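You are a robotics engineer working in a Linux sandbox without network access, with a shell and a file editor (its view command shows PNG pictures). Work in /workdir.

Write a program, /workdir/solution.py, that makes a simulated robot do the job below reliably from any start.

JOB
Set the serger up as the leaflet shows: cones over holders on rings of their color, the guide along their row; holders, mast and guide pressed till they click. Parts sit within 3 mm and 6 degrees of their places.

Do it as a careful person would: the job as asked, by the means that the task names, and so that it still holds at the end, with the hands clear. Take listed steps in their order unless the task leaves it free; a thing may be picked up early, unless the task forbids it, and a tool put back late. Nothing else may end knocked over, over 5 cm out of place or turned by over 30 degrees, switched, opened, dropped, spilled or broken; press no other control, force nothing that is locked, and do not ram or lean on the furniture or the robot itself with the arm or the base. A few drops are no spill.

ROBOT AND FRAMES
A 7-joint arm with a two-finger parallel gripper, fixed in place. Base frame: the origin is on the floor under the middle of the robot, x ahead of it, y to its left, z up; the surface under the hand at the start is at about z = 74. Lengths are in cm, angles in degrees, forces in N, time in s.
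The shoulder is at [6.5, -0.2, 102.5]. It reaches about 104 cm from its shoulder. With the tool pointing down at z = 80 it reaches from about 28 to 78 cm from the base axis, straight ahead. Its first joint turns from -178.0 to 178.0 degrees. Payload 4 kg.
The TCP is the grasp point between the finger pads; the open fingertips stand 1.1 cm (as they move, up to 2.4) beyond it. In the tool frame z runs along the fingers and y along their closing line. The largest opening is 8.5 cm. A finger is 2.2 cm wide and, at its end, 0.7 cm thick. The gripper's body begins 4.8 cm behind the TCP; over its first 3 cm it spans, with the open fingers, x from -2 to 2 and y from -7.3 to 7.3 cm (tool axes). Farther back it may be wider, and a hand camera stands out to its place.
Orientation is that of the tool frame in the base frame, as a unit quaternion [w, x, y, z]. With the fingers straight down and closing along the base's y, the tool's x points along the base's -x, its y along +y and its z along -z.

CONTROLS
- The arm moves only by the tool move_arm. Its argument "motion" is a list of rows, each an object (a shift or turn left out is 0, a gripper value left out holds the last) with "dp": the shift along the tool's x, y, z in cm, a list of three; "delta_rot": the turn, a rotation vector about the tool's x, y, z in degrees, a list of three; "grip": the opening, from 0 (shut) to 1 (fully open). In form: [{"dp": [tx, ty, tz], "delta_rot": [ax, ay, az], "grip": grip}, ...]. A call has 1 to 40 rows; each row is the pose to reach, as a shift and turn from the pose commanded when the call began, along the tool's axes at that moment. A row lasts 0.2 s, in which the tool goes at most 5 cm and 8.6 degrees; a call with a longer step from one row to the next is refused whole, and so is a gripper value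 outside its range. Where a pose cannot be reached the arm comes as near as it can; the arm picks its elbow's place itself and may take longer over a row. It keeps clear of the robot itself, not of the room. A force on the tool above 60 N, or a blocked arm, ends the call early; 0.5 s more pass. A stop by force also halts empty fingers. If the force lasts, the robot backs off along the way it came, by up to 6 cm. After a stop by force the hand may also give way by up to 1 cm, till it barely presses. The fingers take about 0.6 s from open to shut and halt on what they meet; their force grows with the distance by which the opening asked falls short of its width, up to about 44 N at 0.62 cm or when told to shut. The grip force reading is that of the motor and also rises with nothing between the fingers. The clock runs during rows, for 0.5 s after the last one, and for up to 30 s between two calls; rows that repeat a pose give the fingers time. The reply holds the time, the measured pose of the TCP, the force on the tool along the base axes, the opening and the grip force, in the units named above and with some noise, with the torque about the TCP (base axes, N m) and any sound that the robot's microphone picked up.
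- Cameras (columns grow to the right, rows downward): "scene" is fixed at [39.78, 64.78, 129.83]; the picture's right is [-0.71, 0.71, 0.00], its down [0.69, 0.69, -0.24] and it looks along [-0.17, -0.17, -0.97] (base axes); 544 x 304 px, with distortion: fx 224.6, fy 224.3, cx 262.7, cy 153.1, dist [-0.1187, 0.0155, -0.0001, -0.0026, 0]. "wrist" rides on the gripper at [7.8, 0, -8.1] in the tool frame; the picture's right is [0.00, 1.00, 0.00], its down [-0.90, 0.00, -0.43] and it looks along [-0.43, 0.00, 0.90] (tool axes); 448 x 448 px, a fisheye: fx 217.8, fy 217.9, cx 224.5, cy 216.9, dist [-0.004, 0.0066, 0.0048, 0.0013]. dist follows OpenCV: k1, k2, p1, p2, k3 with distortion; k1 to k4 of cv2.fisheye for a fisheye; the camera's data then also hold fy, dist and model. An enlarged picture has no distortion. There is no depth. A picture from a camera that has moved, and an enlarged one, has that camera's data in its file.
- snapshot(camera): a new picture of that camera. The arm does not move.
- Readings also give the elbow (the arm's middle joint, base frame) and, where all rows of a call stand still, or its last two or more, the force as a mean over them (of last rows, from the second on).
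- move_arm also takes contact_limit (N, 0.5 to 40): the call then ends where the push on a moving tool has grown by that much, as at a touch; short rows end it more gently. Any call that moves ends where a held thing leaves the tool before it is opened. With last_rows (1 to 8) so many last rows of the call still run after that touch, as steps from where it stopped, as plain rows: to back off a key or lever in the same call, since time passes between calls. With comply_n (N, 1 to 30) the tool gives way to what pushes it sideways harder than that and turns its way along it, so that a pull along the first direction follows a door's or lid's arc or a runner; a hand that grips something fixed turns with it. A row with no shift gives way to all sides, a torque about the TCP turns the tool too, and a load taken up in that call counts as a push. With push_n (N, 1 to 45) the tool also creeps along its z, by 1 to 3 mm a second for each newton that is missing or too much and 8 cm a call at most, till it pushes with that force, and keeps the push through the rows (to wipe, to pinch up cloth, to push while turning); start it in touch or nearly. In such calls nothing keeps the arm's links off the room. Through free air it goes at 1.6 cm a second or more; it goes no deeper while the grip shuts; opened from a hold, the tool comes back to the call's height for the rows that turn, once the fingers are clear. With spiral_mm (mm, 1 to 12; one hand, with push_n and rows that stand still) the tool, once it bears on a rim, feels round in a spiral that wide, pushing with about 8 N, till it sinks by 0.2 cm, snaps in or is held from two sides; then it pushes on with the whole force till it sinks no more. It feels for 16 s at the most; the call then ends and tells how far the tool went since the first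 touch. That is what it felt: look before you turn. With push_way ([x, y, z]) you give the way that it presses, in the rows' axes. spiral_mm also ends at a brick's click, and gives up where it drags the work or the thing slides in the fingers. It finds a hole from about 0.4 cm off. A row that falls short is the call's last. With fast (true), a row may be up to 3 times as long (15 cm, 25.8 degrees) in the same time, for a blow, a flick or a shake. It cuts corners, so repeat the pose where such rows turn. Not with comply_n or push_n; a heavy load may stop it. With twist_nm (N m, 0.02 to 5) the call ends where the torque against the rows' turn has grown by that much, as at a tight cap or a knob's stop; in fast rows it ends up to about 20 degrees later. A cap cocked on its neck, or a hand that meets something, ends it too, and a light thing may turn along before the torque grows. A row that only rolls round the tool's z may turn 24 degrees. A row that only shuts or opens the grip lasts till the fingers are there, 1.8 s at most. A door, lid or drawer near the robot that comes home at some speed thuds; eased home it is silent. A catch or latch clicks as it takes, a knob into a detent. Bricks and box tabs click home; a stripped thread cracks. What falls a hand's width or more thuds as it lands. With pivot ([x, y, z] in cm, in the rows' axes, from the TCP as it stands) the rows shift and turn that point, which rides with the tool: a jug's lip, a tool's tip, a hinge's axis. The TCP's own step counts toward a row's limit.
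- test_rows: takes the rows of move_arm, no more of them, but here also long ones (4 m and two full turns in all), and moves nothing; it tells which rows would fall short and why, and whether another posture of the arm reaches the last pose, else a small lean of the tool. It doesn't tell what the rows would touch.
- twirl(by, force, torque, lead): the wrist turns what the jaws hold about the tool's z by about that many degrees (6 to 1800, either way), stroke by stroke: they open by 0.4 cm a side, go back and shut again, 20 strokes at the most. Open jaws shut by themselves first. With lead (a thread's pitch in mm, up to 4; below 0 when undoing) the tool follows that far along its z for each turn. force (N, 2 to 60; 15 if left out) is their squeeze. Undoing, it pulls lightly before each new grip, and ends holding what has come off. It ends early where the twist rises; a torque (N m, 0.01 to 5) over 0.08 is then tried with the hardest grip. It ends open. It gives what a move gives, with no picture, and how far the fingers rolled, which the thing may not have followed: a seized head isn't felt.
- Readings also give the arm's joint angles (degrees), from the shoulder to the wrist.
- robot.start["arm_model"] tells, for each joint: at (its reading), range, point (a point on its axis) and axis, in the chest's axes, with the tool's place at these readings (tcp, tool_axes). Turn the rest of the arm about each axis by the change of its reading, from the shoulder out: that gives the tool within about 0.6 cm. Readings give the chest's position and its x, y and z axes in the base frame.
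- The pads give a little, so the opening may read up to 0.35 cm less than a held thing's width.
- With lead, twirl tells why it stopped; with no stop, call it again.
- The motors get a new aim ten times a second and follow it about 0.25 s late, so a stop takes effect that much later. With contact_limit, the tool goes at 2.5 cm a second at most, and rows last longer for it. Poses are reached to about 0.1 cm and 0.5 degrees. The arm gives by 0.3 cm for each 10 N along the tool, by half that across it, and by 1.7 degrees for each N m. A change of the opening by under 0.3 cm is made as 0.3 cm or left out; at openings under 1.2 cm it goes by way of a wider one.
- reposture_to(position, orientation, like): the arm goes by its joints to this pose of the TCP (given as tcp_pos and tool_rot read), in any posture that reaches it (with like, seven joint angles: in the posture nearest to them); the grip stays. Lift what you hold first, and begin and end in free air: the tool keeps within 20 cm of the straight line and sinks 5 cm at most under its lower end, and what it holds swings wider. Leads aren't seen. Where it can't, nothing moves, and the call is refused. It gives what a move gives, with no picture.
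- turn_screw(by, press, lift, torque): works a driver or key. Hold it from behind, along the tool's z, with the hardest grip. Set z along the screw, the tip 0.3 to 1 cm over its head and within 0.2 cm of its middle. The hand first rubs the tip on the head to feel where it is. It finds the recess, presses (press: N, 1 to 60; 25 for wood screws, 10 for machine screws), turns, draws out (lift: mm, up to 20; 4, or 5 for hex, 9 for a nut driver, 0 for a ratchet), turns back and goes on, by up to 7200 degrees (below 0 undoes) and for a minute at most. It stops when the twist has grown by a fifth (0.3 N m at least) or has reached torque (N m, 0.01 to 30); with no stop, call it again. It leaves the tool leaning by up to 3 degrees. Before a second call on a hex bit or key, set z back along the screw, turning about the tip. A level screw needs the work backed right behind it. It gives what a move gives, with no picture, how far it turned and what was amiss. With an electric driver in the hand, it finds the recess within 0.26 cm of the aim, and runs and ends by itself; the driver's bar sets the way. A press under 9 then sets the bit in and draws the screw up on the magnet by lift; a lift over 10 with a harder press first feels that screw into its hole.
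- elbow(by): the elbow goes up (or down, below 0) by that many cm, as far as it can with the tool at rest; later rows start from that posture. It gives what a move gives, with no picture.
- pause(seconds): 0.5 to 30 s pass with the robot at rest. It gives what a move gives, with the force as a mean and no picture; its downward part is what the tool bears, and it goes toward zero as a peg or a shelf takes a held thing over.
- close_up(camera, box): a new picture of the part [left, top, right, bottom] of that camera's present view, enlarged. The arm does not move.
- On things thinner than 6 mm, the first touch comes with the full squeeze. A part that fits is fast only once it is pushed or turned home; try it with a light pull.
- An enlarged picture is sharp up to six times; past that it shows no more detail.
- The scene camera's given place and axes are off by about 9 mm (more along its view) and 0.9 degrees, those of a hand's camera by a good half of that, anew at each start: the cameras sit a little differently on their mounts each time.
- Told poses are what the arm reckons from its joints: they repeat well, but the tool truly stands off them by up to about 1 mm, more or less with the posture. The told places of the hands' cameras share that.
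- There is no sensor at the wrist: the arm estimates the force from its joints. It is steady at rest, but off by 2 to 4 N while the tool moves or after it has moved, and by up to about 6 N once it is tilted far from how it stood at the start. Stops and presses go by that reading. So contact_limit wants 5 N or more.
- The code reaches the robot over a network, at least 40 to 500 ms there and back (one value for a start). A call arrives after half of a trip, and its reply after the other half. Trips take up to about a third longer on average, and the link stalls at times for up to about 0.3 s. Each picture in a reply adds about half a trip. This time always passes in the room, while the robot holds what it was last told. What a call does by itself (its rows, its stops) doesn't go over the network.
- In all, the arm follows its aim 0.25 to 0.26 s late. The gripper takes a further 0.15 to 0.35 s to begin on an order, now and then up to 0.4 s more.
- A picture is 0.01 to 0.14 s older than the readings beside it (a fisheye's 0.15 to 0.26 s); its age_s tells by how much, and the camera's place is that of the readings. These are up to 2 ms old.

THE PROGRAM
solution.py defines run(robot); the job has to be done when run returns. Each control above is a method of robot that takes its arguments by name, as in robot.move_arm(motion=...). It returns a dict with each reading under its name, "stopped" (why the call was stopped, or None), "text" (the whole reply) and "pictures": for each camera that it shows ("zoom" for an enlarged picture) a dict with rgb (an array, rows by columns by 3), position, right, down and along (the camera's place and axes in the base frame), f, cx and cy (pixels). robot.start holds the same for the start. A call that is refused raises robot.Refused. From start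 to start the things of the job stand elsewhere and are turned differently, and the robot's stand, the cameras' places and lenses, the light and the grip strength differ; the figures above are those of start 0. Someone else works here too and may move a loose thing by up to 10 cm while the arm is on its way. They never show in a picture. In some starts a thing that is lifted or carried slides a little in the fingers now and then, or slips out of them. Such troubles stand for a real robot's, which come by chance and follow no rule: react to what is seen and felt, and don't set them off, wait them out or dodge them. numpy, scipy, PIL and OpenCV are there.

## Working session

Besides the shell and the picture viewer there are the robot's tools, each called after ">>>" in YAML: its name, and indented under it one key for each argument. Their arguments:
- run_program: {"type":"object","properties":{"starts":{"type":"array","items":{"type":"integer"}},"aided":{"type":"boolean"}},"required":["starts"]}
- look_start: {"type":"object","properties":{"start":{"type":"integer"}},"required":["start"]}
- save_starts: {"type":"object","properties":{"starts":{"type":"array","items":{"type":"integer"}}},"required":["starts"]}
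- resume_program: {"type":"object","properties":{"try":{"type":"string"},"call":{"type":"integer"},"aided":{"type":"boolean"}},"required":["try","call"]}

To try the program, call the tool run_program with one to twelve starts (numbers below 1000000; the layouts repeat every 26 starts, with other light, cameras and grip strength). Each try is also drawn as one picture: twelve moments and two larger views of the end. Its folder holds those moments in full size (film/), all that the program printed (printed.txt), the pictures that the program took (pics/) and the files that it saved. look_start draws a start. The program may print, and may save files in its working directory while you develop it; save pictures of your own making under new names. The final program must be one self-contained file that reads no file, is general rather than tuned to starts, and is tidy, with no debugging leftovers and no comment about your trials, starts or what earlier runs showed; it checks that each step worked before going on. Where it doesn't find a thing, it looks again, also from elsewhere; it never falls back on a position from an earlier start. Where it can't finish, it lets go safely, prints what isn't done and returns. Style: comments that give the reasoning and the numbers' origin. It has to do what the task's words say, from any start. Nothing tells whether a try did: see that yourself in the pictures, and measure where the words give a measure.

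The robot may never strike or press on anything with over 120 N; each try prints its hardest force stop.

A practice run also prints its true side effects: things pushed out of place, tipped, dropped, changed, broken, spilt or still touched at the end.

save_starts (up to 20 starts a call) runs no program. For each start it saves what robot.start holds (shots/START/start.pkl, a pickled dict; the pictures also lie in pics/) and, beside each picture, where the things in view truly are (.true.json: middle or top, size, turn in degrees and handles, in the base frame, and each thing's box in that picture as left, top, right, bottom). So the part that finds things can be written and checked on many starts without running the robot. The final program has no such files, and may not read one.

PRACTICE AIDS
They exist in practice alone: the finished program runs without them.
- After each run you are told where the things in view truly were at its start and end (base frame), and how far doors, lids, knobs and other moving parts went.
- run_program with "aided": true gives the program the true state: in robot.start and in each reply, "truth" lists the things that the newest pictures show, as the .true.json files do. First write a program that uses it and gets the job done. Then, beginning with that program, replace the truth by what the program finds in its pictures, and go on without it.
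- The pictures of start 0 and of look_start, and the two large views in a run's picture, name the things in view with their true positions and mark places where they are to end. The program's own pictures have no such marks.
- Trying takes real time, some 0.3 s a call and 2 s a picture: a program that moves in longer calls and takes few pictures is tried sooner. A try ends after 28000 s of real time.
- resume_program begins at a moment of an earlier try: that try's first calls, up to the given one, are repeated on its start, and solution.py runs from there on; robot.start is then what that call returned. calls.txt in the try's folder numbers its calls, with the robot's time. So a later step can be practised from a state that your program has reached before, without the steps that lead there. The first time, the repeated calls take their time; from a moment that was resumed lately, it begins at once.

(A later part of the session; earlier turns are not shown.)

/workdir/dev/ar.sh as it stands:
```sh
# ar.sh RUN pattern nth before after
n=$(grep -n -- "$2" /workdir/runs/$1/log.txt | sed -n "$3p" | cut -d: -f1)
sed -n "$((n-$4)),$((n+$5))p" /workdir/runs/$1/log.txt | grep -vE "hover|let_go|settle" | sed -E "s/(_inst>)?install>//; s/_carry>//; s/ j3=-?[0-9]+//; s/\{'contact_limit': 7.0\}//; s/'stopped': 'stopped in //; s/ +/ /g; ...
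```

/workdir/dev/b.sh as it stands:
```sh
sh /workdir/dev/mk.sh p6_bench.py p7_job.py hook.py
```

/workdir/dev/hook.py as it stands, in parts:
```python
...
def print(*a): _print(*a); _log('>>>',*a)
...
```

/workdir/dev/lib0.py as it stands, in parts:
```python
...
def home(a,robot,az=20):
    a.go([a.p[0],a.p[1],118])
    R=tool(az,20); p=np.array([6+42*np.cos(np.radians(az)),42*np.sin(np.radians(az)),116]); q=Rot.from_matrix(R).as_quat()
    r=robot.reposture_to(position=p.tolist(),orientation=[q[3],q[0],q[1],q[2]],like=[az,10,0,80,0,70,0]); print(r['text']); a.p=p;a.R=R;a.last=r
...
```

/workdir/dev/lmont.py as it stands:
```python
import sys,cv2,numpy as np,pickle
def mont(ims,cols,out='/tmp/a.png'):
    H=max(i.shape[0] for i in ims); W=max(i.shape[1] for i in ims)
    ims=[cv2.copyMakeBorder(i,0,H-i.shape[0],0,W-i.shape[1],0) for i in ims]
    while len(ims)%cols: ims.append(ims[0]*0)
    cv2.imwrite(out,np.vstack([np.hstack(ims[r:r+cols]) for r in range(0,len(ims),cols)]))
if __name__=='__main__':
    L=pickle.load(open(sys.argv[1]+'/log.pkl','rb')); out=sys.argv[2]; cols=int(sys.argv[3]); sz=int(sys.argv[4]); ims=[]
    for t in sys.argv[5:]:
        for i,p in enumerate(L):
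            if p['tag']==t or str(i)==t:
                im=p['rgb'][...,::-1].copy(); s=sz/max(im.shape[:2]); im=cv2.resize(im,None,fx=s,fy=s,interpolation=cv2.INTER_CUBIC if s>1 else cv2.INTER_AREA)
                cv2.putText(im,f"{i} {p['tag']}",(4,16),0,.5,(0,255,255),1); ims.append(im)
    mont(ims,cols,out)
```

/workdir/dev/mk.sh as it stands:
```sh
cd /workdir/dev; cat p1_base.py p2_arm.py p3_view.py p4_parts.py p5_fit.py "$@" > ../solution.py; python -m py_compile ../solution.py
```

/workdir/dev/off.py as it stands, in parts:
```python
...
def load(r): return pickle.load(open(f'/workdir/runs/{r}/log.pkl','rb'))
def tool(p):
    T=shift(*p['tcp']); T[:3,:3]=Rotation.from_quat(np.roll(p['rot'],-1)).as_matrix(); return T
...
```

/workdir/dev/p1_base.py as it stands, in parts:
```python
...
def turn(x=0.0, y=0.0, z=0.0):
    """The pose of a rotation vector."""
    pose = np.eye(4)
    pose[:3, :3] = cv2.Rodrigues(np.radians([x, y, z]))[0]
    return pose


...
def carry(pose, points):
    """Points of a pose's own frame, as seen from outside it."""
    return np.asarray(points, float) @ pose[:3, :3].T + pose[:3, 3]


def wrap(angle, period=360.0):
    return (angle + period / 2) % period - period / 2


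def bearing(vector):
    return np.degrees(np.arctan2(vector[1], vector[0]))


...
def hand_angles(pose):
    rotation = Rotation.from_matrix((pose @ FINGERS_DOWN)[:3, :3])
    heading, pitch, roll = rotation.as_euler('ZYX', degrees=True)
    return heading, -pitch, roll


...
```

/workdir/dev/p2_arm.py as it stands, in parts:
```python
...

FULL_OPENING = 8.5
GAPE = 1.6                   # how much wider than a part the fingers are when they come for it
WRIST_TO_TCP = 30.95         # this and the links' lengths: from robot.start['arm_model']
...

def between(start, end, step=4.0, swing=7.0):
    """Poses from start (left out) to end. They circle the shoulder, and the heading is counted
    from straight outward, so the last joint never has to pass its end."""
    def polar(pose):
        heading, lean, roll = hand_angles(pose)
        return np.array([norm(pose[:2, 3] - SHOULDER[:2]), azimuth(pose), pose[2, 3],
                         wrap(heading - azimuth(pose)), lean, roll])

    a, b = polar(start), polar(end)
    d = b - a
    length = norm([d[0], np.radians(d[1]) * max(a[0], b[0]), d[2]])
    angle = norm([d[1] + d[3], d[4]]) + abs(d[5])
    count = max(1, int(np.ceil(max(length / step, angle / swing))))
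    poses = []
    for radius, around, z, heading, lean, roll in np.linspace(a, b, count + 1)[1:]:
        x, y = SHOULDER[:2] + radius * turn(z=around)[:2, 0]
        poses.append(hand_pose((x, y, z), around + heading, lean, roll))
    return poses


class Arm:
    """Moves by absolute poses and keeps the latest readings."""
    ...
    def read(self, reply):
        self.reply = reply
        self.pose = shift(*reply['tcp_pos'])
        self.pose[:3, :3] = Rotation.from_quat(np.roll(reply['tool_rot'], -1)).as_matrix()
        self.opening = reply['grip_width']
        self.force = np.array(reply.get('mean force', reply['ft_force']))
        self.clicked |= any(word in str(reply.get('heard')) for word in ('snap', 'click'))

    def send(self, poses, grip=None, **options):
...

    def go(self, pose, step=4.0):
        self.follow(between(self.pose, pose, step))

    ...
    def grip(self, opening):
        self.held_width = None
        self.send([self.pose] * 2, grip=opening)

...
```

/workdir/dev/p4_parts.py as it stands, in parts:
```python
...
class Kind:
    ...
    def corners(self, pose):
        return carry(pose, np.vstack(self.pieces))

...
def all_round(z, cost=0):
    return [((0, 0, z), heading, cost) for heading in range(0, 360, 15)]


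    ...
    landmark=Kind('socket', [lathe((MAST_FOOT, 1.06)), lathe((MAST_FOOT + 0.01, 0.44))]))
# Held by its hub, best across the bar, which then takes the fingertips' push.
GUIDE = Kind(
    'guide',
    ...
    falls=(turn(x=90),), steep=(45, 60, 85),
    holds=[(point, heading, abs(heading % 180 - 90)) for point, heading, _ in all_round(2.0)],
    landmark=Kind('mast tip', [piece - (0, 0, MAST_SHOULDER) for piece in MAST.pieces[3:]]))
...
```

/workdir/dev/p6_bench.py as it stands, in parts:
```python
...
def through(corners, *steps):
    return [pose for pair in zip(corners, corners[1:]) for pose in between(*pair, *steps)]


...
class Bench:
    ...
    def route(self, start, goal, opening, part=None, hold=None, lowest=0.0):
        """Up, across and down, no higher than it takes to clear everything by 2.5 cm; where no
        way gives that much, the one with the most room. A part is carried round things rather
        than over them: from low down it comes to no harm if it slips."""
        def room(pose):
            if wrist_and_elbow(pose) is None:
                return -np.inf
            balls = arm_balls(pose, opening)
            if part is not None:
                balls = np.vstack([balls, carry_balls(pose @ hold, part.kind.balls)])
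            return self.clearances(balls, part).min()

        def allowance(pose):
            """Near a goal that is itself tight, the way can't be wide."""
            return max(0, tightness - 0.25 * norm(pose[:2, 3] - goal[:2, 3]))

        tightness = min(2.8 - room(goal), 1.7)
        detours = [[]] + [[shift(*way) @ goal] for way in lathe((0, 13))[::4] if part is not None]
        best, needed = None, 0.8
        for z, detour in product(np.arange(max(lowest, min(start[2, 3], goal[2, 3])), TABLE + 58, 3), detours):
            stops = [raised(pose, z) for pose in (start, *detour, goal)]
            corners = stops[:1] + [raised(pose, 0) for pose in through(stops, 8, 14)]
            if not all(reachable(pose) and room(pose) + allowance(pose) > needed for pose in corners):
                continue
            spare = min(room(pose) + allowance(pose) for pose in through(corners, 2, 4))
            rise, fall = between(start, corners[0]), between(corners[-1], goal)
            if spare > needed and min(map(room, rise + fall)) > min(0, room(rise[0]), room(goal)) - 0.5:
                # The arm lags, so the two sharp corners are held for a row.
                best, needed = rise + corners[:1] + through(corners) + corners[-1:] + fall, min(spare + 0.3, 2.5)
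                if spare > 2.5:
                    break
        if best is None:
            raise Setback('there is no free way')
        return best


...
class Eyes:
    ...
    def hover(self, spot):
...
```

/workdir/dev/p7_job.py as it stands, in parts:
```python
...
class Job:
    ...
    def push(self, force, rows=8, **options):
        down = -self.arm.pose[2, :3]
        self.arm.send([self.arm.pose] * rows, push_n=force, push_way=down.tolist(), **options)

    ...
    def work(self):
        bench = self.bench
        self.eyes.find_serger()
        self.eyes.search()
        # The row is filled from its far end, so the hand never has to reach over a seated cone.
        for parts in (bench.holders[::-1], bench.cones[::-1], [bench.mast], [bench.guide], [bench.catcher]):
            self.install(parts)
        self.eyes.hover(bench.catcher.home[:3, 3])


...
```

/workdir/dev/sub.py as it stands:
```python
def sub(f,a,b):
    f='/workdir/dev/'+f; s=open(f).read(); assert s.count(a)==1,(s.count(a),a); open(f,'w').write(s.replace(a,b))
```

```bash
cd /workdir && n=$(grep -n "fit guide" runs/029_start69/log.txt | tail -1 | cut -d: -f1); sed -n "$((n-48)),$((n+3))p" runs/029_start69/log.txt | grep -v "hover" | sed -E "s/install>//; s/ j3=-?[0-9]+//; s/ +/ /g; s/, /,/g" | cut -c1-170; echo; sh dev/ar.sh 029_start64 "red cone: it slipped" 1 16 14; grep "miss cone" runs/029_start72/log.txt
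```

```text
 #318 486s pick p[48.97,23.97,85.37] a[-59.2,-0.2,-0.1] F[1.4,0.8,0.3] w3.75 f0 
 #319 pic 120 pick>overview>look
 #320 pic 121 pick>inspect_loose>inspect>look
 fit guide 0.77 at [ 0.54 -33.85 0. ] tilt 0.0 moved [ 0.06 -0.05 0. ] [ 0. 0. -0.3] truth off [0.1 0. 0. ] tilt 0
 #321 489s pick>feel p[49.08,23.88,80.37] a[-59.7,0.1,0.1] F[-0.8,1.4,1.9] w3.75 f0 {'contact_limit': 7.0} 
 #322 pic 122 pick>overview>look
 #323 pic 123 pick>inspect_loose>inspect>look
 fit guide 0.79 at [ 0.58 -33.85 0. ] tilt 0.0 moved [0.04 0.02 0. ] [ 0. 0. -0.1] truth off [0.14 0.03 0. ] tilt 0
 #324 491s pick>feel p[49.12,23.89,77.77] a[-60.3,0.1,0.1] F[-0.8,-0.5,2.1] w3.75 f0 {'contact_limit': 7.0} 
 #325 492s pick>settle p[49.13,23.91,77.78] a[-60.3,0.1,0.1] F[-0.8,-0.4,2.1] w3.75 f0 
 #326 493s pick>grip p[49.14,23.91,77.77] a[-60.3,0.2,-0.0] F[-0.6,-0.4,2.2] w2.21 f42 
 #327 495s pick>go p[49.13,23.91,83.78] a[-60.3,0.1,0.1] F[0.2,0.1,-1.0] w2.21 f42 
 #328 pic 124 pick>measure_hold>look
 #329 pic 125 pick>measure_hold>look
 fit guide 0.60 at [ 0.58 -33.84 6.01] tilt 0.1 moved [ 0. -0. 0.] [ 0. 0. -0.2] truth off [0.03 0.03 0.01] tilt 0
 fit guide 0.68 at [ 0.61 -33.86 6. ] tilt 0.1 moved [ 0.01 -0.04 0.01] [-0. -0. -0.] truth off [ 0.07 0.05 -0. ] tilt 0
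 fit guide 0.68 at [ 0.62 -33.83 5.94] tilt 0.0 moved [-0.02 -0.04 0.07] [-0.1 0.1 -0. ] truth off [ 0.05 0.07 -0.06] tilt 0
 fit guide 0.69 at [ 0.62 -33.83 5.94] tilt 0.0 moved [-0.03 -0.04 0.07] [-0.1 0.1 -0.1] truth off [ 0.05 0.08 -0.06] tilt 0
 #330 500s seat>carry_over p[46.75,33.51,106.87] a[30.3,-0.0,-0.1] F[0.8,0.2,0.1] w2.21 f42 
 #331 505s seat>carry_over p[28.28,44.2,109.37] a[134.1,0.2,-0.2] F[0.2,0.5,0.8] w2.21 f41 
 #332 506s seat>carry_over p[28.21,44.34,109.2] a[134.1,0.2,-0.2] F[-0.1,0.2,1.2] w2.21 f42 
 #333 pic 126 seat>carry_over>measure_hold>look
 #334 pic 127 seat>carry_over>measure_hold>look
 fit guide 0.50 at [ 0.04 -4.63 31.42] tilt 0.1 moved [-0. -0. 0.] [ 0. 0. -3.5] truth off [-0.02 0.01 -0.08] tilt 0
 fit guide 0.64 at [ 0.03 -4.69 31.42] tilt 0.1 moved [-0.06 -0.01 0. ] [ 0. 0. -0.] truth off [ 0.01 -0.05 -0.08] tilt 0
 fit guide 0.62 at [ 0.03 -4.7 31.39] tilt 0.1 moved [-0.07 -0.01 0.02] [-0. 0. -0.1] truth off [ 0.02 -0.06 -0.11] tilt 0
 fit guide 0.61 at [ 0.03 -4.71 31.39] tilt 0.1 moved [-0.08 -0.01 0.03] [ 0. -0.1 -0.1] truth off [ 0.03 -0.06 -0.11] tilt 0
 #335 pic 128 seat>measure_seat>look
 fit mast tip 0.76 at [ 0.07 -4.75 26.1 ] tilt 0.0 moved [0.08 0.01 0. ] [ 0. 0. -0.] 
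 #336 508s seat>enter>go p[28.34,44.27,106.42] a[130.7,0.4,0.3] F[0.8,0.4,1.4] w2.21 f42 
 #337 509s seat>enter>settle p[28.23,44.4,106.42] a[130.7,0.4,0.2] F[1.2,0.2,1.4] w2.21 f42 
 #338 510s seat>enter>settle p[28.3,44.28,106.42] a[130.7,0.4,0.2] F[0.6,0.8,0.9] w2.21 f42 
 #339 511s seat>enter>settle p[28.36,44.35,106.42] a[130.7,0.4,0.2] F[1.4,0.5,0.6] w2.21 f42 
 #340 512s seat>enter>settle p[28.36,44.35,106.43] a[130.7,0.4,0.2] F[1.2,0.4,0.6] w2.21 f42 
 #341 514s seat>enter>feel p[28.34,44.33,104.95] a[130.7,0.4,0.2] F[0.5,0.4,1.5] w2.21 f42 {'contact_limit': 7.0} 
 #342 pic 129 seat>enter>measure_hold>look
 #343 pic 130 seat>enter>measure_hold>look
 fit guide 0.52 at [ 0.09 -4.76 27.17] tilt 0.3 moved [-0. 0. 0.] [ 0. 0. -0.1] truth off [ 0.02 -0.06 -0.03] tilt 0
 fit guide 0.62 at [ 0.07 -4.73 27.12] tilt 0.3 moved [ 0.03 -0.02 0.05] [ 0. 0. -0.] truth off [-0.01 -0.05 -0.08] tilt 0
 fit guide 0.62 at [ 0.07 -4.76 27.07] tilt 0.4 moved [-0. -0.02 0.1 ] [-0. 0.1 0. ] truth off [ 0.01 -0.07 -0.13] tilt 0
 fit guide 0.62 at [ 0.07 -4.77 27.06] tilt 0.5 moved [-0. -0.02 0.1 ] [-0. 0.2 -0. ] truth off [ 0.01 -0.07 -0.14] tilt 0
 #344 516s seat>lower>feel p[28.3,44.35,104.13] a[130.7,0.5,0.1] F[0.5,0.4,2.4] w2.16 f42 {'contact_limit': 7.0} {'stopped': 'stopped in row 5: TOUCH'}
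 #345 518s seat>press>push p[28.29,44.36,104.1] a[130.7,0.4,-0.1] F[0.0,-2.0,17.9] w2.16 f42 {'push_n': 18} 
 #346 521s seat>press>push p[28.24,44.34,103.97] a[130.6,0.5,-0.6] F[-0.6,-4.7,29.2] w2.16 f42 {'push_n': 30} {'heard': 'snap'}
 #347 522s seat>press>push p[28.27,44.33,103.96] a[130.7,0.6,-0.1] F[-1.8,-0.3,1.9] w2.16 f42 {'push_n': 2} 
 #348 524s seat>let_go>grip p[28.28,44.34,103.97] a[130.7,0.4,0.3] F[0.9,0.5,1.4] w3.44 f0 
 #349 526s seat>let_go>go p[28.27,44.33,113.04] a[130.7,0.4,0.3] F[1.9,0.8,-0.1] w3.44 f0 
 #350 pic 131 seat>_c>check>inspect>look
 fit guide 0.81 at [ 0.06 -4.68 26.3 ] tilt 0.1 moved [-0.05 0.04 0.2 ] [ 0. -0.1 4.9] truth off [-0.07 -0.02 0. ] tilt 0
 miss guide [ 0.01 -0.07 0.2 ] 4.9

 #213 pic 82 #214 pic 83 fit cone 0.81 at [-16.26 40.18 0.] tilt 0.0 truth off [0.01 -0.03 -0.07] tilt 0
 #215 pick>feel p[39.78,60.84,89.12] a[60.3,10.0,0.0] F[0.1,-0.2,-0.1] w6.51 f0 
 #216 pic 84 #217 pic 85 fit cone 0.82 at [-16.26 40.18 0.] tilt 0.0 truth off [0.02 -0.03 -0.07] tilt 0
 #218 pick>feel p[39.72,60.74,82.75] a[59.8,9.9,0.1] F[0.6,-0.1,-0.7] w6.51 f0 
 #220 pick>grip p[39.76,60.84,82.74] a[60.0,9.9,0.1] F[-0.2,0.1,-1.4] w4.84 f45 
 #221 pick>go p[39.75,60.88,88.71] a[59.8,9.9,0.1] F[-0.8,-0.6,-3.0] w4.84 f46 
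 #222 pic 86 fit cone 0.73 at [-16.27 40.2 5.97] tilt 0.0 truth off [-0. -0.11 -0.1] tilt 0
 fit cone 0.73 at [-16.31 40.18 5.97] tilt 0.2 truth off [-0.01 -0.12 -0.1] tilt 0
 fit cone 0.73 at [-16.31 40.18 5.97] tilt 0.3 truth off [-0.01 -0.12 -0.1] tilt 0
 #223 seat>carry_over p[40.51,26.68,94.26] a[2.8,9.8,-0.0] F[2.3,0.7,-2.2] w1.87 f2 {row 14: the held thing left the tool','heard': 'thud'}
>>> red cone: it slipped out of the fingers
 #228 pic 87 #230 pic 88 #232 pic 89 #234 pic 90 #236 pic 91     miss cone [-0.03  0.08 -0.08] 0.2
     miss cone [-0.01  0.01 -0.05] 0.1
     miss cone [-0.12  0.02 -0.05] 0.2
     miss cone [-0.11  0.04 -0.03] 0.2
```

View /workdir/runs/029_start72/film.png

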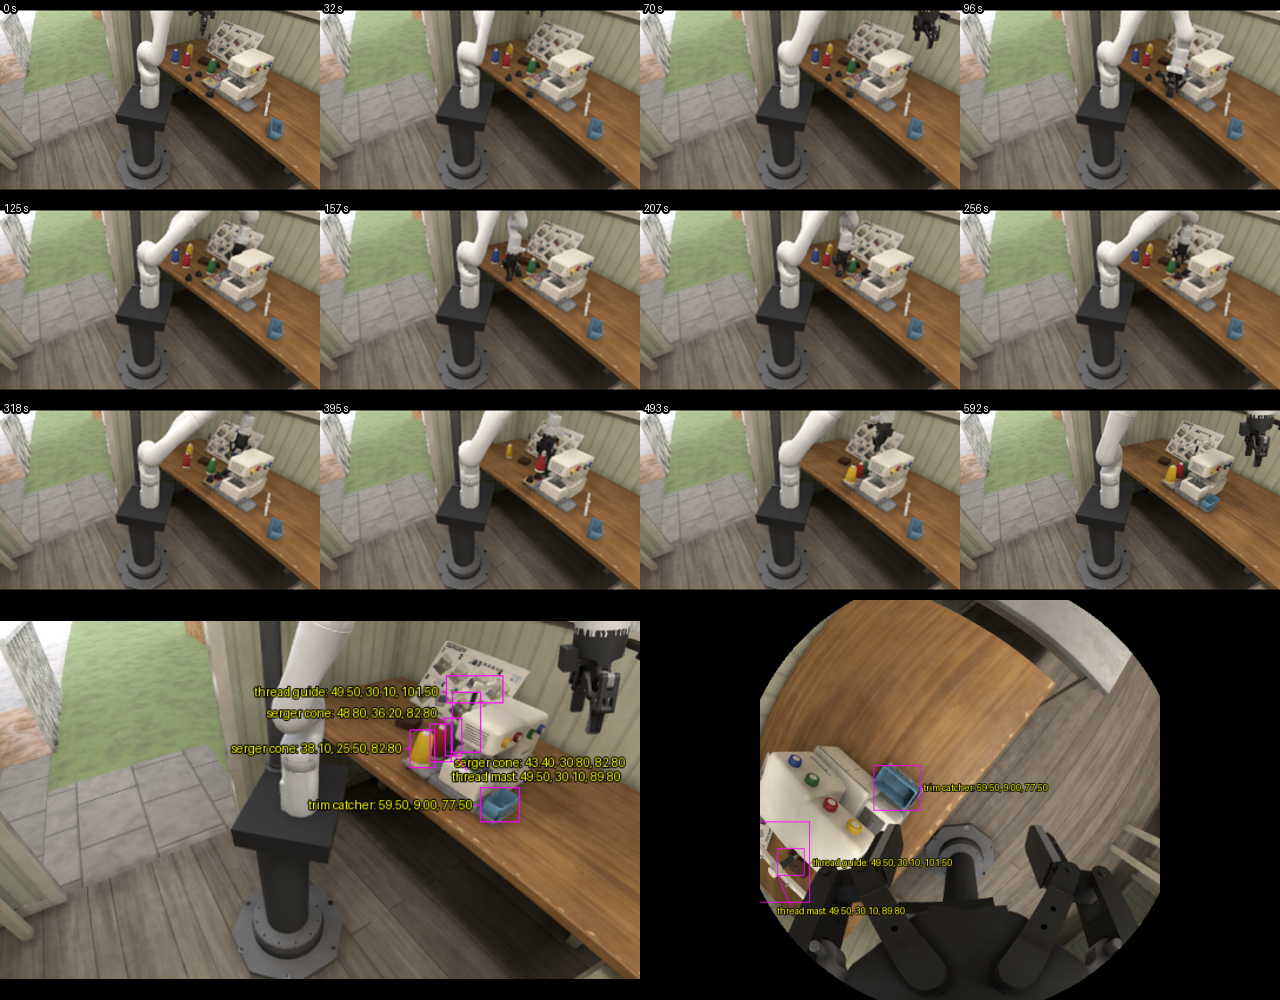

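```bash
cd /workdir/dev && cat > t14.py <<'E'
exec(open('/workdir/dev/off.py').read())
import glob,os
for d in sorted(sum([glob.glob(f'/workdir/runs/{r}_*') for r in sys.argv[1:]],[])):
    L=load(os.path.basename(d)); row=[]; last=None; y0=None
    for i,p in enumerate(L):
        a=p.get('args')
        if a and a[0][0]=='guide' and ('measure_hold' in p['tag'] or 'check' in p['tag']) and p['tag']!=last:
            t=[t for t in p['truth'] if t['name']=='thread guide'][0]; h=hand_angles(tool(p))
            y=t['yaw']-h[0]; y0=y if y0 is None else y0
            row.append(f"{p['tag'].split('>')[-3][:5]} h{h[0]:.0f} l{h[1]:.0f} d{wrap(y-y0,180):+.1f} e{wrap(bearing(a[0][4][:,0])-t['yaw'],180):+.1f}")
        last=p['tag']
    print(d[-11:],' | '.join(row[:4]))
E
python t14.py 023 028 029
```

```text
023_start23 pick h1 l-0 d+0.0 e-0.2 | carry h-90 l0 d+0.4 e-0.5 | enter h-90 l-0 d-0.1 e-0.0 | seat h-90 l-0 d-0.1 e-0.2
023_start24 pick h21 l-0 d+0.0 e-1.1 | carry h45 l-0 d+3.8 e-4.9 | enter h40 l0 d+3.9 e-0.3 | seat h40 l0 d+5.0 e-0.4
023_start25 pick h-76 l0 d+0.0 e+0.0 | carry h90 l0 d+0.1 e+0.0 | enter h91 l-0 d-0.4 e+0.6 | seat h91 l-0 d-0.4 e+0.6
023_start46 pick h-23 l-0 d+0.0 e-0.3 | carry h-45 l-0 d-0.3 e+0.1 | enter h-45 l-0 d-0.3 e+0.1 | seat h-45 l-0 d-0.3 e-0.2
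023_start47 pick h-129 l-0 d+0.0 e+0.6 | carry h-134 l0 d-3.8 e+0.0 | enter h-130 l-0 d-3.8 e-0.0 | seat h-130 l-0 d-4.9 e+0.3
023_start48 pick h-93 l0 d+0.0 e+0.6 | carry h90 l-0 d+0.2 e+0.4 | enter h90 l-0 d+0.2 e+0.4 | seat h90 l-0 d+0.2 e+0.4
028_start52 pick h-56 l0 d+0.0 e+0.6 | carry h135 l0 d+0.2 e+0.4 | enter h135 l-0 d+0.2 e+0.4 | check h135 l0 d+0.5 e+0.0
028_start53 pick h-89 l-0 d+0.0 e+0.6 | carry h-90 l0 d+0.5 e+0.0 | enter h-90 l0 d+0.5 e+0.0 | check h-90 l-0 d+0.5 e+0.1
028_start54 pick h-143 l-20 d+0.0 e+0.2 | carry h-149 l-20 d+0.2 e-0.4 | enter h-149 l-20 d+0.3 e-0.4 | check h-149 l-20 d+0.2 e-0.4
028_start55 pick h-46 l0 d+0.0 e+0.5 | carry h136 l-0 d-0.0 e+0.5 | enter h136 l-0 d-0.0 e+0.5 | check h135 l0 d+0.1 e+0.5
028_start56 pick h23 l-0 d+0.0 e+0.2 | carry h90 l-0 d+0.7 e-0.6 | enter h90 l-0 d+0.7 e-0.6 | check h90 l-1 d+0.7 e-0.5
028_start57 pick h-88 l-0 d+0.0 e-0.3 | carry h-90 l-0 d-0.1 e-0.3 | enter h-90 l-0 d-0.5 e+0.2 | check h-90 l-0 d-0.5 e+0.4
028_start58 pick h-90 l0 d+0.0 e-0.5 | carry h-90 l0 d-0.5 e-0.1 | enter h-91 l1 d-0.0 e-0.6 | check h-91 l0 d-0.0 e-0.5
028_start59 pick h-79 l-0 d+0.0 e-0.7 | carry h89 l-0 d-0.2 e-0.6 | enter h89 l-0 d-0.2 e-0.6 | check h89 l-0 d-0.2 e-0.1
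028_start60 pick h-128 l-0 d+0.0 e-0.5 | carry h45 l0 d-5.8 e+5.3 | enter h45 l0 d-5.3 e+4.8 | check h45 l1 d-6.4 e+0.1
028_start61 pick h-87 l0 d+0.0 e+0.2 | carry h89 l0 d+2.4 e-0.1 | enter h87 l0 d+2.3 e+0.1 | check h87 l-0 d+2.8 e+0.3
028_start62 pick h-30 l0 d+0.0 e-1.0 | carry h134 l0 d-0.6 e-0.4 | enter h135 l0 d-0.1 e-0.9 | check h135 l0 d-0.1 e-0.8
028_start63 pick h30 l-0 d+0.0 e+0.4 | carry h136 l-0 d-2.8 e+0.3 | enter h139 l-0 d-2.5 e-0.1 | check h139 l0 d-2.6 e-0.3
029_start64 
029_start65 pick h13 l0 d+0.0 e-0.1 | carry h90 l-0 d+0.1 e-0.3 | enter h90 l0 d-0.1 e-0.3 | check h90 l0 d-0.1 e-0.2
029_start66 pick h-36 l10 d+0.0 e+0.4 | carry h-75 l10 d+0.4 e-0.4 | enter h-75 l10 d+0.6 e-0.1 | check h-75 l10 d+0.5 e-0.1
029_start67 pick h-79 l0 d+0.0 e-0.3 | carry h-90 l0 d-0.1 e+0.0 | enter h-91 l0 d+0.2 e-0.3 | check h-91 l0 d+0.2 e-0.2
029_start68 pick h67 l-0 d+0.0 e+0.8 | carry h91 l0 d+0.9 e-0.3 | enter h92 l-0 d+0.4 e+0.1 | check h92 l-0 d+0.4 e+0.0
029_start69 pick h-60 l0 d+0.0 e-0.7 | carry h134 l0 d+3.6 e-0.8 | enter h131 l0 d+3.0 e-0.1 | check h131 l0 d+8.0 e-0.4
029_start70 pick h-43 l0 d+0.0 e-0.4 | carry h135 l0 d-0.1 e-0.2 | enter h135 l0 d-0.6 e+0.3 | check h135 l0 d-0.5 e+0.5
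029_start71 pick h-136 l-10 d+0.0 e-0.4 | carry h45 l-10 d-0.2 e-0.3 | enter h45 l-10 d-0.2 e-0.2 | check h45 l-10 d-0.2 e+0.0
029_start72 pick h-23 l-0 d+0.0 e+0.1 | carry h-45 l-0 d-0.0 e-0.1 | enter h-45 l-0 d-0.0 e-0.1 | check h-44 l-0 d-0.5 e+0.1
029_start73 pick h-129 l0 d+0.0 e+0.3 | carry h-134 l0 d+0.1 e+0.2 | enter h-134 l0 d+0.1 e+0.2 | check h-135 l0 d+0.6 e-0.2
029_start74 pick h-93 l-0 d+0.0 e-0.0 | carry h91 l-0 d+0.6 e-0.6 | enter h90 l0 d+0.2 e-0.2 | check h90 l0 d+0.2 e+0.0
029_start75 pick h1 l0 d+0.0 e-0.4 | carry h-90 l0 d+0.2 e-0.8 | enter h-90 l1 d-0.4 e-0.3 | check h-90 l1 d-0.4 e-0.3
```

```bash
cd /workdir/dev && cat > x_tw.py <<'E'

def run(robot):
    np.set_printoptions(precision=2,suppress=True)
    arm=Arm(robot)
    def tr(tag):
        r=robot.snapshot(camera='wrist'); t={q['name']:q for q in r['truth']}
        g=t.get('thread guide'); m=t.get('thread mast')
        print(tag,'h%.1f'%hand_angles(arm.pose)[0],'w',arm.opening,'Tz',arm.reply['ft_torque'][2],arm.reply.get('heard'),'guide',g and (g['yaw'],g['centre'][2]),'mast',m and (m['yaw'],m['centre'][2]))
    tr('0'); P=arm.pose
    for a in (2,5,8):
        arm.send([P@turn(z=a)]*3); tr(f'twist {a}')
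    arm.send([P@turn(z=5)]*3); arm.grip(3.4); tr('open')
    for a in range(-4,42,4):
        arm.go(P@turn(z=-a)); arm.grip(0); arm.send([arm.pose]*2); tr(f'grip {a}'); arm.grip(3.4)
E
sh mk.sh x_tw.py; grep -n "^34[5-9]\b" ../runs/029_start69/calls.txt | cut -c1-120
```

```text
345:345 518.5 s move_arm
346:346 520.6 s move_arm
347:347 522.4 s move_arm
348:348 523.7 s move_arm
349:349 525.5 s move_arm
```

>>> resume_program:
  try: "029_start69"
  call: 347
  aided: true

```text
start 69: the program ran to its end; ended at 586 s after 70 calls; force stops 0; side effects: none; picture: runs/030_start69/film.png
truly, at the start (base frame, cm): serger cone middle [4.2, 56.8, 79.6], turned -49.0 degrees; serger cone middle [-6.5, 62.0, 79.6], turned -30.0 degrees; serger cone middle [5.5, 44.5, 79.6], turned -157.0 degrees; serger cone middle [-2.7, 49.3, 79.6], turned 141.0 degrees; trim catcher middle [53.6, 11.4, 76.5], turned -37.0 degrees; cone holder middle [10.3, 36.6, 76.0], turned 169.0 degrees; cone holder middle [13.7, 50.6, 76.0], turned -19.0 degrees; cone holder middle [17.2, 60.5, 76.0], turned -17.0 degrees; cone holder middle [25.7, 65.8, 76.0], turned 5.0 degrees; thread mast middle [13.2, 76.5, 87.0], turned -75.0 degrees; thread guide middle [49.0, 23.9, 75.2], turned 31.0 degrees
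truly, at the end (base frame, cm): serger cone middle [16.9, 39.6, 82.8], turned -64.0 degrees; serger cone middle [22.3, 44.9, 82.8], turned -45.0 degrees; serger cone middle [27.7, 50.3, 82.8], turned -158.0 degrees; serger cone middle [33.0, 55.7, 82.8], turned 126.0 degrees; trim catcher middle [53.6, 11.4, 76.5], turned -37.0 degrees; cone holder middle [33.0, 55.7, 79.2], turned -158.0 degrees; cone holder middle [22.3, 44.9, 79.2], turned -5.0 degrees; thread mast middle [28.3, 44.3, 89.8], turned 163.0 degrees; thread guide middle [28.3, 44.3, 101.5], turned -132.0 degrees
0 h130.7 w 2.16 Tz 0.2 None guide (-130.0, 101.5) mast (165.0, 89.8)
twist 2 h128.7 w 2.16 Tz 0.19 None guide (-131.0, 101.5) mast (164.0, 89.8)
twist 5 h125.7 w 2.16 Tz 0.1 None guide (-133.0, 101.5) mast (163.0, 89.8)
twist 8 h122.8 w 2.16 Tz 0.05 None guide (-134.0, 101.5) mast (162.0, 89.8)
open h125.5 w 3.44 Tz 0.05 None guide (-132.0, 101.5) mast (163.0, 89.8)
grip -4 h126.9 w 2.16 Tz 0.02 None guide (-132.0, 101.5) mast (163.0, 89.8)
grip 0 h130.5 w 2.16 Tz -0.03 None guide (-132.0, 101.5) mast (163.0, 89.8)
grip 4 h135.1 w 2.21 Tz 0.06 None guide (-132.0, 101.5) mast (163.0, 89.8)
grip 8 h138.6 w 2.21 Tz 0.06 None guide (-132.0, 101.5) mast (163.0, 89.8)
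grip 12 h142.5 w 2.21 Tz -0.05 None guide (-132.0, 101.5) mast (163.0, 89.8)
grip 16 h146.8 w 2.16 Tz 0.1 None guide (-132.0, 101.5) mast (163.0, 89.8)
grip 20 h150.8 w 2.16 Tz 0.08 None guide (-132.0, 101.5) mast (163.0, 89.8)
grip 24 h154.8 w 2.16 Tz 0.01 None guide (-132.0, 101.5) mast (163.0, 89.8)
grip 28 h158.4 w 2.21 Tz -0.1 None guide (-132.0, 101.5) mast (163.0, 89.8)
grip 32 h162.8 w 2.21 Tz -0.04 None guide (-132.0, 101.5) mast (163.0, 89.8)
grip 36 h166.7 w 2.16 Tz -0.04 None guide (-132.0, 101.5) mast (163.0, 89.8)
grip 40 h170.7 w 2.16 Tz -0.13 None guide (-132.0, 101.5) mast (163.0, 89.8)
```

```bash
cd /workdir/dev && python - <<'E'
from sub import sub
sub('p4_parts.py',"""# Held by its hub, best across the bar, which then takes the fingertips' push.
""","""# Held by two of its hub's 16 flats, since on the corners it turns; best with the fingertips
# over the bar, which then takes their push.
""")
sub('p4_parts.py',"holds=[(point, heading, abs(heading % 180 - 90)) for point, heading, _ in all_round(2.0)],",
 "holds=[((0, 0, 2), heading, abs(heading % 180 - 90)) for heading in np.arange(11.25, 360, 22.5)],")
sub('p6_bench.py',"""A part is carried round things rather
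        than over them: from low down it comes to no harm if it slips.\"\"\"""","""A part is carried gently, and round
        things rather than high over them.\"\"\"""")
sub('p6_bench.py',"""        best, needed = None, 0.8
""","""        step = STEP if part is None else STEP / 2
        best, needed = None, 0.8
""")
sub('p6_bench.py',"""                best, needed = rise + corners[:1] + through(corners) + corners[-1:] + fall, min(spare + 0.3, 2.5)
""","""                best = rise + corners[:1] + through(corners, step) + corners[-1:] + fall
                needed = min(spare + 0.3, 2.5)
""")
sub('p2_arm.py',"def between(start, end, step=4.0, swing=7.0):","def between(start, end, step=STEP, swing=SWING):")
sub('p2_arm.py',"def go(self, pose, step=4.0):","def go(self, pose, step=STEP):")
sub('p2_arm.py',"FULL_OPENING = 8.5\n","STEP, SWING = 4.0, 7.0       # a row may go 5 cm and turn by 8.6 degrees (task)\nFULL_OPENING = 8.5\n")
sub('p7_job.py',"        self.eyes.hover(bench.catcher.home[:3, 3])","        self.eyes.hover(carry(bench.serger, (0, 20, 0)))     # well clear, over the emptied table")
E
sh b.sh; grep -h "miss trim" ../runs/02[89]_*/log.txt | awk '{printf "%s ",$NF}'
```

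```text
0.3 0.5 0.6 0.5 0.9 1.5 1.1 0.5 1.2 0.6 0.7 1.1 0.6 1.5 1.1 1.5 0.3 1.4 0.9 0.3 0.5 0.8 2.3 
```

>>> run_program:
  starts: [76,77,69,60,64,47,78,79]
  aided: true

```text
start 76: the program ran to its end; ended at 579 s after 384 calls; force stops 0; side effects: none; picture: runs/031_start76/film.png
truly, at the start (base frame, cm): serger cone middle [58.1, 8.8, 79.6], turned -144.0 degrees; serger cone middle [68.3, 12.9, 79.6], turned -4.0 degrees; serger cone middle [82.0, -2.8, 79.6], turned -140.0 degrees; serger cone middle [77.3, 6.6, 79.6], turned -7.0 degrees; trim catcher middle [24.7, -58.0, 76.5], turned -150.0 degrees; cone holder middle [54.2, 0.4, 76.0], turned -173.0 degrees; cone holder middle [42.1, -4.8, 76.0], turned 107.0 degrees; cone holder middle [62.7, -6.4, 76.0], turned -88.0 degrees; cone holder middle [75.1, -20.9, 76.0], turned -4.0 degrees; thread mast middle [88.5, -10.5, 87.0], turned -133.0 degrees; thread guide middle [35.5, -50.2, 75.2], turned -68.0 degrees
truly, at the end (base frame, cm): serger cone middle [46.6, -9.8, 82.8], turned -174.0 degrees; serger cone middle [52.0, -15.3, 82.8], turned -19.0 degrees; serger cone middle [57.4, -20.6, 82.8], turned 145.0 degrees; serger cone middle [62.8, -25.9, 82.8], turned -82.0 degrees; trim catcher middle [30.2, -31.2, 77.5], turned 136.0 degrees; thread mast middle [51.3, -21.2, 89.8], turned 120.0 degrees; thread guide middle [51.3, -21.2, 101.5], turned -45.0 degrees
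The serger is set up.

start 77: the program ran to its end; ended at 651 s after 415 calls; force stops 0; side effects: none; picture: runs/031_start77/film.png
truly, at the start (base frame, cm): serger cone middle [36.4, 40.5, 79.6], turned 64.0 degrees; serger cone middle [56.5, 47.7, 79.6], turned -56.0 degrees; serger cone middle [56.7, 25.6, 79.6], turned 177.0 degrees; serger cone middle [41.4, 24.8, 79.6], turned 68.0 degrees; trim catcher middle [57.9, -38.9, 76.5], turned -115.0 degrees; cone holder middle [46.5, 34.3, 76.0], turned -41.0 degrees; cone holder middle [50.9, 15.1, 76.0], turned -47.0 degrees; cone holder middle [33.8, 6.9, 76.0], turned 76.0 degrees; cone holder middle [66.7, 15.4, 76.0], turned -175.0 degrees; thread mast middle [68.1, 35.4, 87.0], turned -72.0 degrees; thread guide middle [48.7, -27.6, 75.2], turned 14.0 degrees
truly, at the end (base frame, cm): serger cone middle [39.9, 6.1, 82.8], turned 19.0 degrees; serger cone middle [47.6, 6.0, 82.8], turned -101.0 degrees; serger cone middle [55.0, 6.0, 82.8], turned -169.0 degrees; serger cone middle [62.7, 6.0, 82.8], turned 67.0 degrees; trim catcher middle [43.3, -20.7, 77.5], turned 1.0 degrees; thread mast middle [51.3, 1.3, 89.8], turned 0.0 degrees; thread guide middle [51.3, 1.3, 101.5], turned 0.0 degrees
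holder: things are no longer where they were
The serger is set up.

start 69: the program ran to its end; ended at 585 s after 384 calls; force stops 0; side effects: none; picture: runs/031_start69/film.png
truly, at the start (base frame, cm): serger cone middle [4.2, 56.8, 79.6], turned -49.0 degrees; serger cone middle [-6.5, 62.0, 79.6], turned -30.0 degrees; serger cone middle [5.5, 44.5, 79.6], turned -157.0 degrees; serger cone middle [-2.7, 49.3, 79.6], turned 141.0 degrees; trim catcher middle [53.6, 11.4, 76.5], turned -37.0 degrees; cone holder middle [10.3, 36.6, 76.0], turned 169.0 degrees; cone holder middle [13.7, 50.6, 76.0], turned -19.0 degrees; cone holder middle [17.2, 60.5, 76.0], turned -17.0 degrees; cone holder middle [25.7, 65.8, 76.0], turned 5.0 degrees; thread mast middle [13.2, 76.5, 87.0], turned -75.0 degrees; thread guide middle [49.0, 23.9, 75.2], turned 31.0 degrees
truly, at the end (base frame, cm): serger cone middle [16.9, 39.6, 82.8], turned -65.0 degrees; serger cone middle [22.2, 44.9, 82.8], turned -75.0 degrees; serger cone middle [27.5, 50.3, 82.8], turned -158.0 degrees; serger cone middle [33.0, 55.7, 82.8], turned 111.0 degrees; trim catcher middle [38.3, 23.1, 77.5], turned -134.0 degrees; cone holder middle [33.0, 55.7, 79.2], turned -157.0 degrees; thread mast middle [28.3, 44.3, 89.8], turned 165.0 degrees; thread guide middle [28.3, 44.3, 101.5], turned -135.0 degrees; mast block middle [13.3, 76.5, 75.7], turned -75.0 degrees
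holder: things are no longer where they were
The serger is set up.

start 60: the program ran to its end; ended at 805 s after 467 calls; force stops 0; side effects: none; picture: runs/031_start60/film.png
truly, at the start (base frame, cm): serger cone middle [62.7, -1.6, 79.6], turned -129.0 degrees; serger cone middle [86.6, -6.1, 79.6], turned -140.0 degrees; serger cone middle [65.2, -18.7, 79.6], turned -168.0 degrees; serger cone middle [77.6, 3.4, 79.6], turned -34.0 degrees; trim catcher middle [25.0, -59.2, 76.5], turned 39.0 degrees; cone holder middle [71.0, 12.2, 76.0], turned 2.0 degrees; cone holder middle [55.2, -10.5, 76.0], turned -140.0 degrees; cone holder middle [70.2, -27.1, 76.0], turned -67.0 degrees; cone holder middle [72.1, -6.8, 76.0], turned -41.0 degrees; thread mast middle [82.7, -15.1, 87.0], turned -133.0 degrees; thread guide middle [31.0, -50.2, 75.2], turned 142.0 degrees
truly, at the end (base frame, cm): serger cone middle [46.7, -16.9, 82.8], turned -163.0 degrees; serger cone middle [52.0, -22.4, 82.8], turned -173.0 degrees; serger cone middle [57.4, -27.7, 82.8], turned -153.0 degrees; serger cone middle [62.8, -33.1, 82.8], turned -111.0 degrees; trim catcher middle [30.0, -38.1, 77.5], turned -46.0 degrees; thread mast middle [51.3, -28.3, 89.8], turned -153.0 degrees; thread guide middle [51.3, -28.3, 101.5], turned -44.0 degrees
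red cone: it slipped out of the fingers
trim catcher: it slipped out of the fingers
trim catcher: it slipped out of the fingers
Stopped: the trim catcher is nowhere to be seen.
Not in place: trim catcher

start 64: the program ran to its end; ended at 766 s after 424 calls; force stops 0; side effects: none; picture: runs/031_start64/film.png
truly, at the start (base frame, cm): serger cone middle [51.8, 43.1, 79.6], turned -104.0 degrees; serger cone middle [39.9, 61.1, 79.6], turned 62.0 degrees; serger cone middle [57.0, 66.7, 79.6], turned -71.0 degrees; serger cone middle [63.8, 34.9, 79.6], turned -174.0 degrees; cone holder middle [39.9, 47.9, 76.0], turned 151.0 degrees; cone holder middle [49.7, 35.1, 76.0], turned -89.0 degrees; cone holder middle [43.5, 27.1, 76.0], turned -158.0 degrees; cone holder middle [77.3, 19.8, 76.0], turned 24.0 degrees; thread mast middle [59.4, 55.2, 87.0], turned -116.0 degrees; thread guide middle [52.8, -20.4, 75.2], turned 148.0 degrees
truly, at the end (base frame, cm): serger cone middle [44.9, 20.9, 82.8], turned -119.0 degrees; serger cone middle [52.5, 20.9, 82.8], turned 3.0 degrees; serger cone middle [60.1, 20.9, 82.8], turned -146.0 degrees; serger cone middle [67.8, 20.9, 82.8], turned -159.0 degrees; trim catcher middle [48.3, -5.9, 77.5], turned 0.0 degrees; thread mast middle [56.3, 16.3, 89.8], turned 117.0 degrees; thread guide middle [56.3, 16.3, 101.5], turned -180.0 degrees; mast block middle [59.4, 55.1, 75.7], turned -116.0 degrees
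holder: things are no longer where they were
trim catcher: it slipped out of the fingers
The serger is set up.

start 47: the program ran to its end; ended at 1976 s after 662 calls; force stops 0; side effects: none; picture: runs/031_start47/film.png
truly, at the start (base frame, cm): serger cone middle [63.6, -17.9, 79.6], turned -150.0 degrees; serger cone middle [54.4, 4.7, 79.6], turned 9.0 degrees; serger cone middle [41.2, -14.5, 79.6], turned 44.0 degrees; serger cone middle [72.4, -12.1, 79.6], turned -76.0 degrees; trim catcher middle [6.4, -66.1, 76.5], turned 109.0 degrees; cone holder middle [56.7, -45.1, 76.0], turned 151.0 degrees; cone holder middle [27.5, -20.4, 76.0], turned -121.0 degrees; cone holder middle [42.6, -24.7, 76.0], turned -150.0 degrees; cone holder middle [57.3, -28.0, 76.0], turned -135.0 degrees; thread mast middle [69.2, -27.4, 87.0], turned -127.0 degrees; thread guide middle [12.1, -55.9, 75.2], turned 140.0 degrees
truly, at the end (base frame, cm): serger cone middle [63.6, -17.9, 79.6], turned -150.0 degrees; serger cone middle [54.4, 4.7, 79.6], turned 9.0 degrees; serger cone middle [41.2, -14.5, 79.6], turned 44.0 degrees; serger cone middle [72.4, -12.1, 79.6], turned -76.0 degrees; trim catcher middle [6.4, -66.1, 76.5], turned 109.0 degrees; cone holder middle [37.8, -29.4, 81.2], turned -158.0 degrees; cone holder middle [38.8, -25.2, 79.2], turned -59.0 degrees; cone holder middle [42.6, -24.7, 76.0], turned -150.0 degrees; cone holder middle [58.7, -34.2, 76.0], turned -130.0 degrees; thread mast middle [69.2, -27.4, 87.0], turned -127.0 degrees; thread guide middle [12.1, -55.9, 75.2], turned 140.0 degrees
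holder: it slipped out of the fingers
holder: the hand met something on its way down
holder: it has not clicked
holder: things are no longer where they were
Stopped: the holder is nowhere to be seen.
Not in place: mast, yellow cone, red cone, green cone, blue cone, trim catcher, guide, holder, holder, holder, holder

start 78: the program ran to its end; ended at 870 s after 438 calls; force stops 0; side effects: none; picture: runs/031_start78/film.png
truly, at the start (base frame, cm): serger cone middle [9.2, 78.3, 79.6], turned 28.0 degrees; serger cone middle [10.4, 64.3, 79.6], turned -37.0 degrees; serger cone middle [11.0, 46.4, 79.6], turned 48.0 degrees; serger cone middle [17.5, 55.6, 79.6], turned 43.0 degrees; cone holder middle [-1.7, 66.0, 76.0], turned 37.0 degrees; cone holder middle [21.8, 45.1, 76.0], turned -30.0 degrees; cone holder middle [52.5, 58.2, 76.0], turned -32.0 degrees; cone holder middle [30.1, 53.3, 76.0], turned -51.0 degrees; thread mast middle [24.8, 69.8, 87.0], turned -48.0 degrees; thread guide middle [69.1, 8.8, 75.2], turned 33.0 degrees; mast block middle [24.8, 69.8, 75.7], turned -48.0 degrees
truly, at the end (base frame, cm): serger cone middle [27.5, 36.0, 82.8], turned -32.0 degrees; serger cone middle [32.8, 41.3, 82.8], turned -47.0 degrees; serger cone middle [38.4, 46.7, 82.8], turned 49.0 degrees; serger cone middle [43.7, 52.2, 82.8], turned 58.0 degrees; trim catcher middle [65.6, 27.8, 76.5], turned 20.0 degrees; cone holder middle [43.6, 52.1, 79.2], turned -20.0 degrees; thread mast middle [35.3, 45.2, 80.2], turned 14.0 degrees; thread guide middle [69.1, 8.8, 75.2], turned 33.0 degrees; mast block middle [24.8, 69.8, 75.7], turned -48.0 degrees; leaflet middle [32.1, 86.6, 87.3], turned -42.0 degrees
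red cone: it slipped out of the fingers
mast: it slipped out of the fingers
mast: there is no room for the hand
mast: there is no room for the hand
mast: there is no room for the hand
mast: there is no room for the hand
mast: there is no room for the hand
mast: there is no room for the hand
mast: there is no room for the hand
mast: there is no room for the hand
Stopped: the mast could not be seated.
Not in place: mast, trim catcher, guide

start 79: the program ran to its end; ended at 793 s after 466 calls; force stops 0; side effects: none; picture: runs/031_start79/film.png
truly, at the start (base frame, cm): serger cone middle [40.2, 24.3, 79.6], turned -55.0 degrees; serger cone middle [67.7, 36.5, 79.6], turned 62.0 degrees; serger cone middle [42.0, 43.1, 79.6], turned 38.0 degrees; serger cone middle [54.4, 36.4, 79.6], turned -39.0 degrees; trim catcher middle [53.2, -51.1, 76.5], turned 37.0 degrees; cone holder middle [46.1, 9.8, 76.0], turned 124.0 degrees; cone holder middle [51.5, 20.1, 76.0], turned -15.0 degrees; cone holder middle [61.0, 11.2, 76.0], turned 38.0 degrees; cone holder middle [71.3, 9.5, 76.0], turned -147.0 degrees; thread mast middle [63.1, 24.5, 87.0], turned -95.0 degrees; thread guide middle [50.3, -34.9, 75.2], turned 0.0 degrees; mast block middle [63.1, 24.5, 75.7], turned -95.0 degrees
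truly, at the end (base frame, cm): serger cone middle [44.9, 1.0, 82.8], turned -85.0 degrees; serger cone middle [52.5, 0.9, 82.8], turned 32.0 degrees; serger cone middle [60.2, 1.0, 82.8], turned 38.0 degrees; serger cone middle [67.7, 1.1, 82.8], turned -39.0 degrees; trim catcher middle [48.2, -25.7, 77.5], turned 180.0 degrees; thread mast middle [56.3, -3.7, 89.8], turned -31.0 degrees; thread guide middle [56.3, -3.7, 101.5], turned -1.0 degrees; mast block middle [63.1, 24.5, 75.7], turned -95.0 degrees
holder: it slipped out of the fingers
trim catcher: it slipped out of the fingers
The serger is set up.
```

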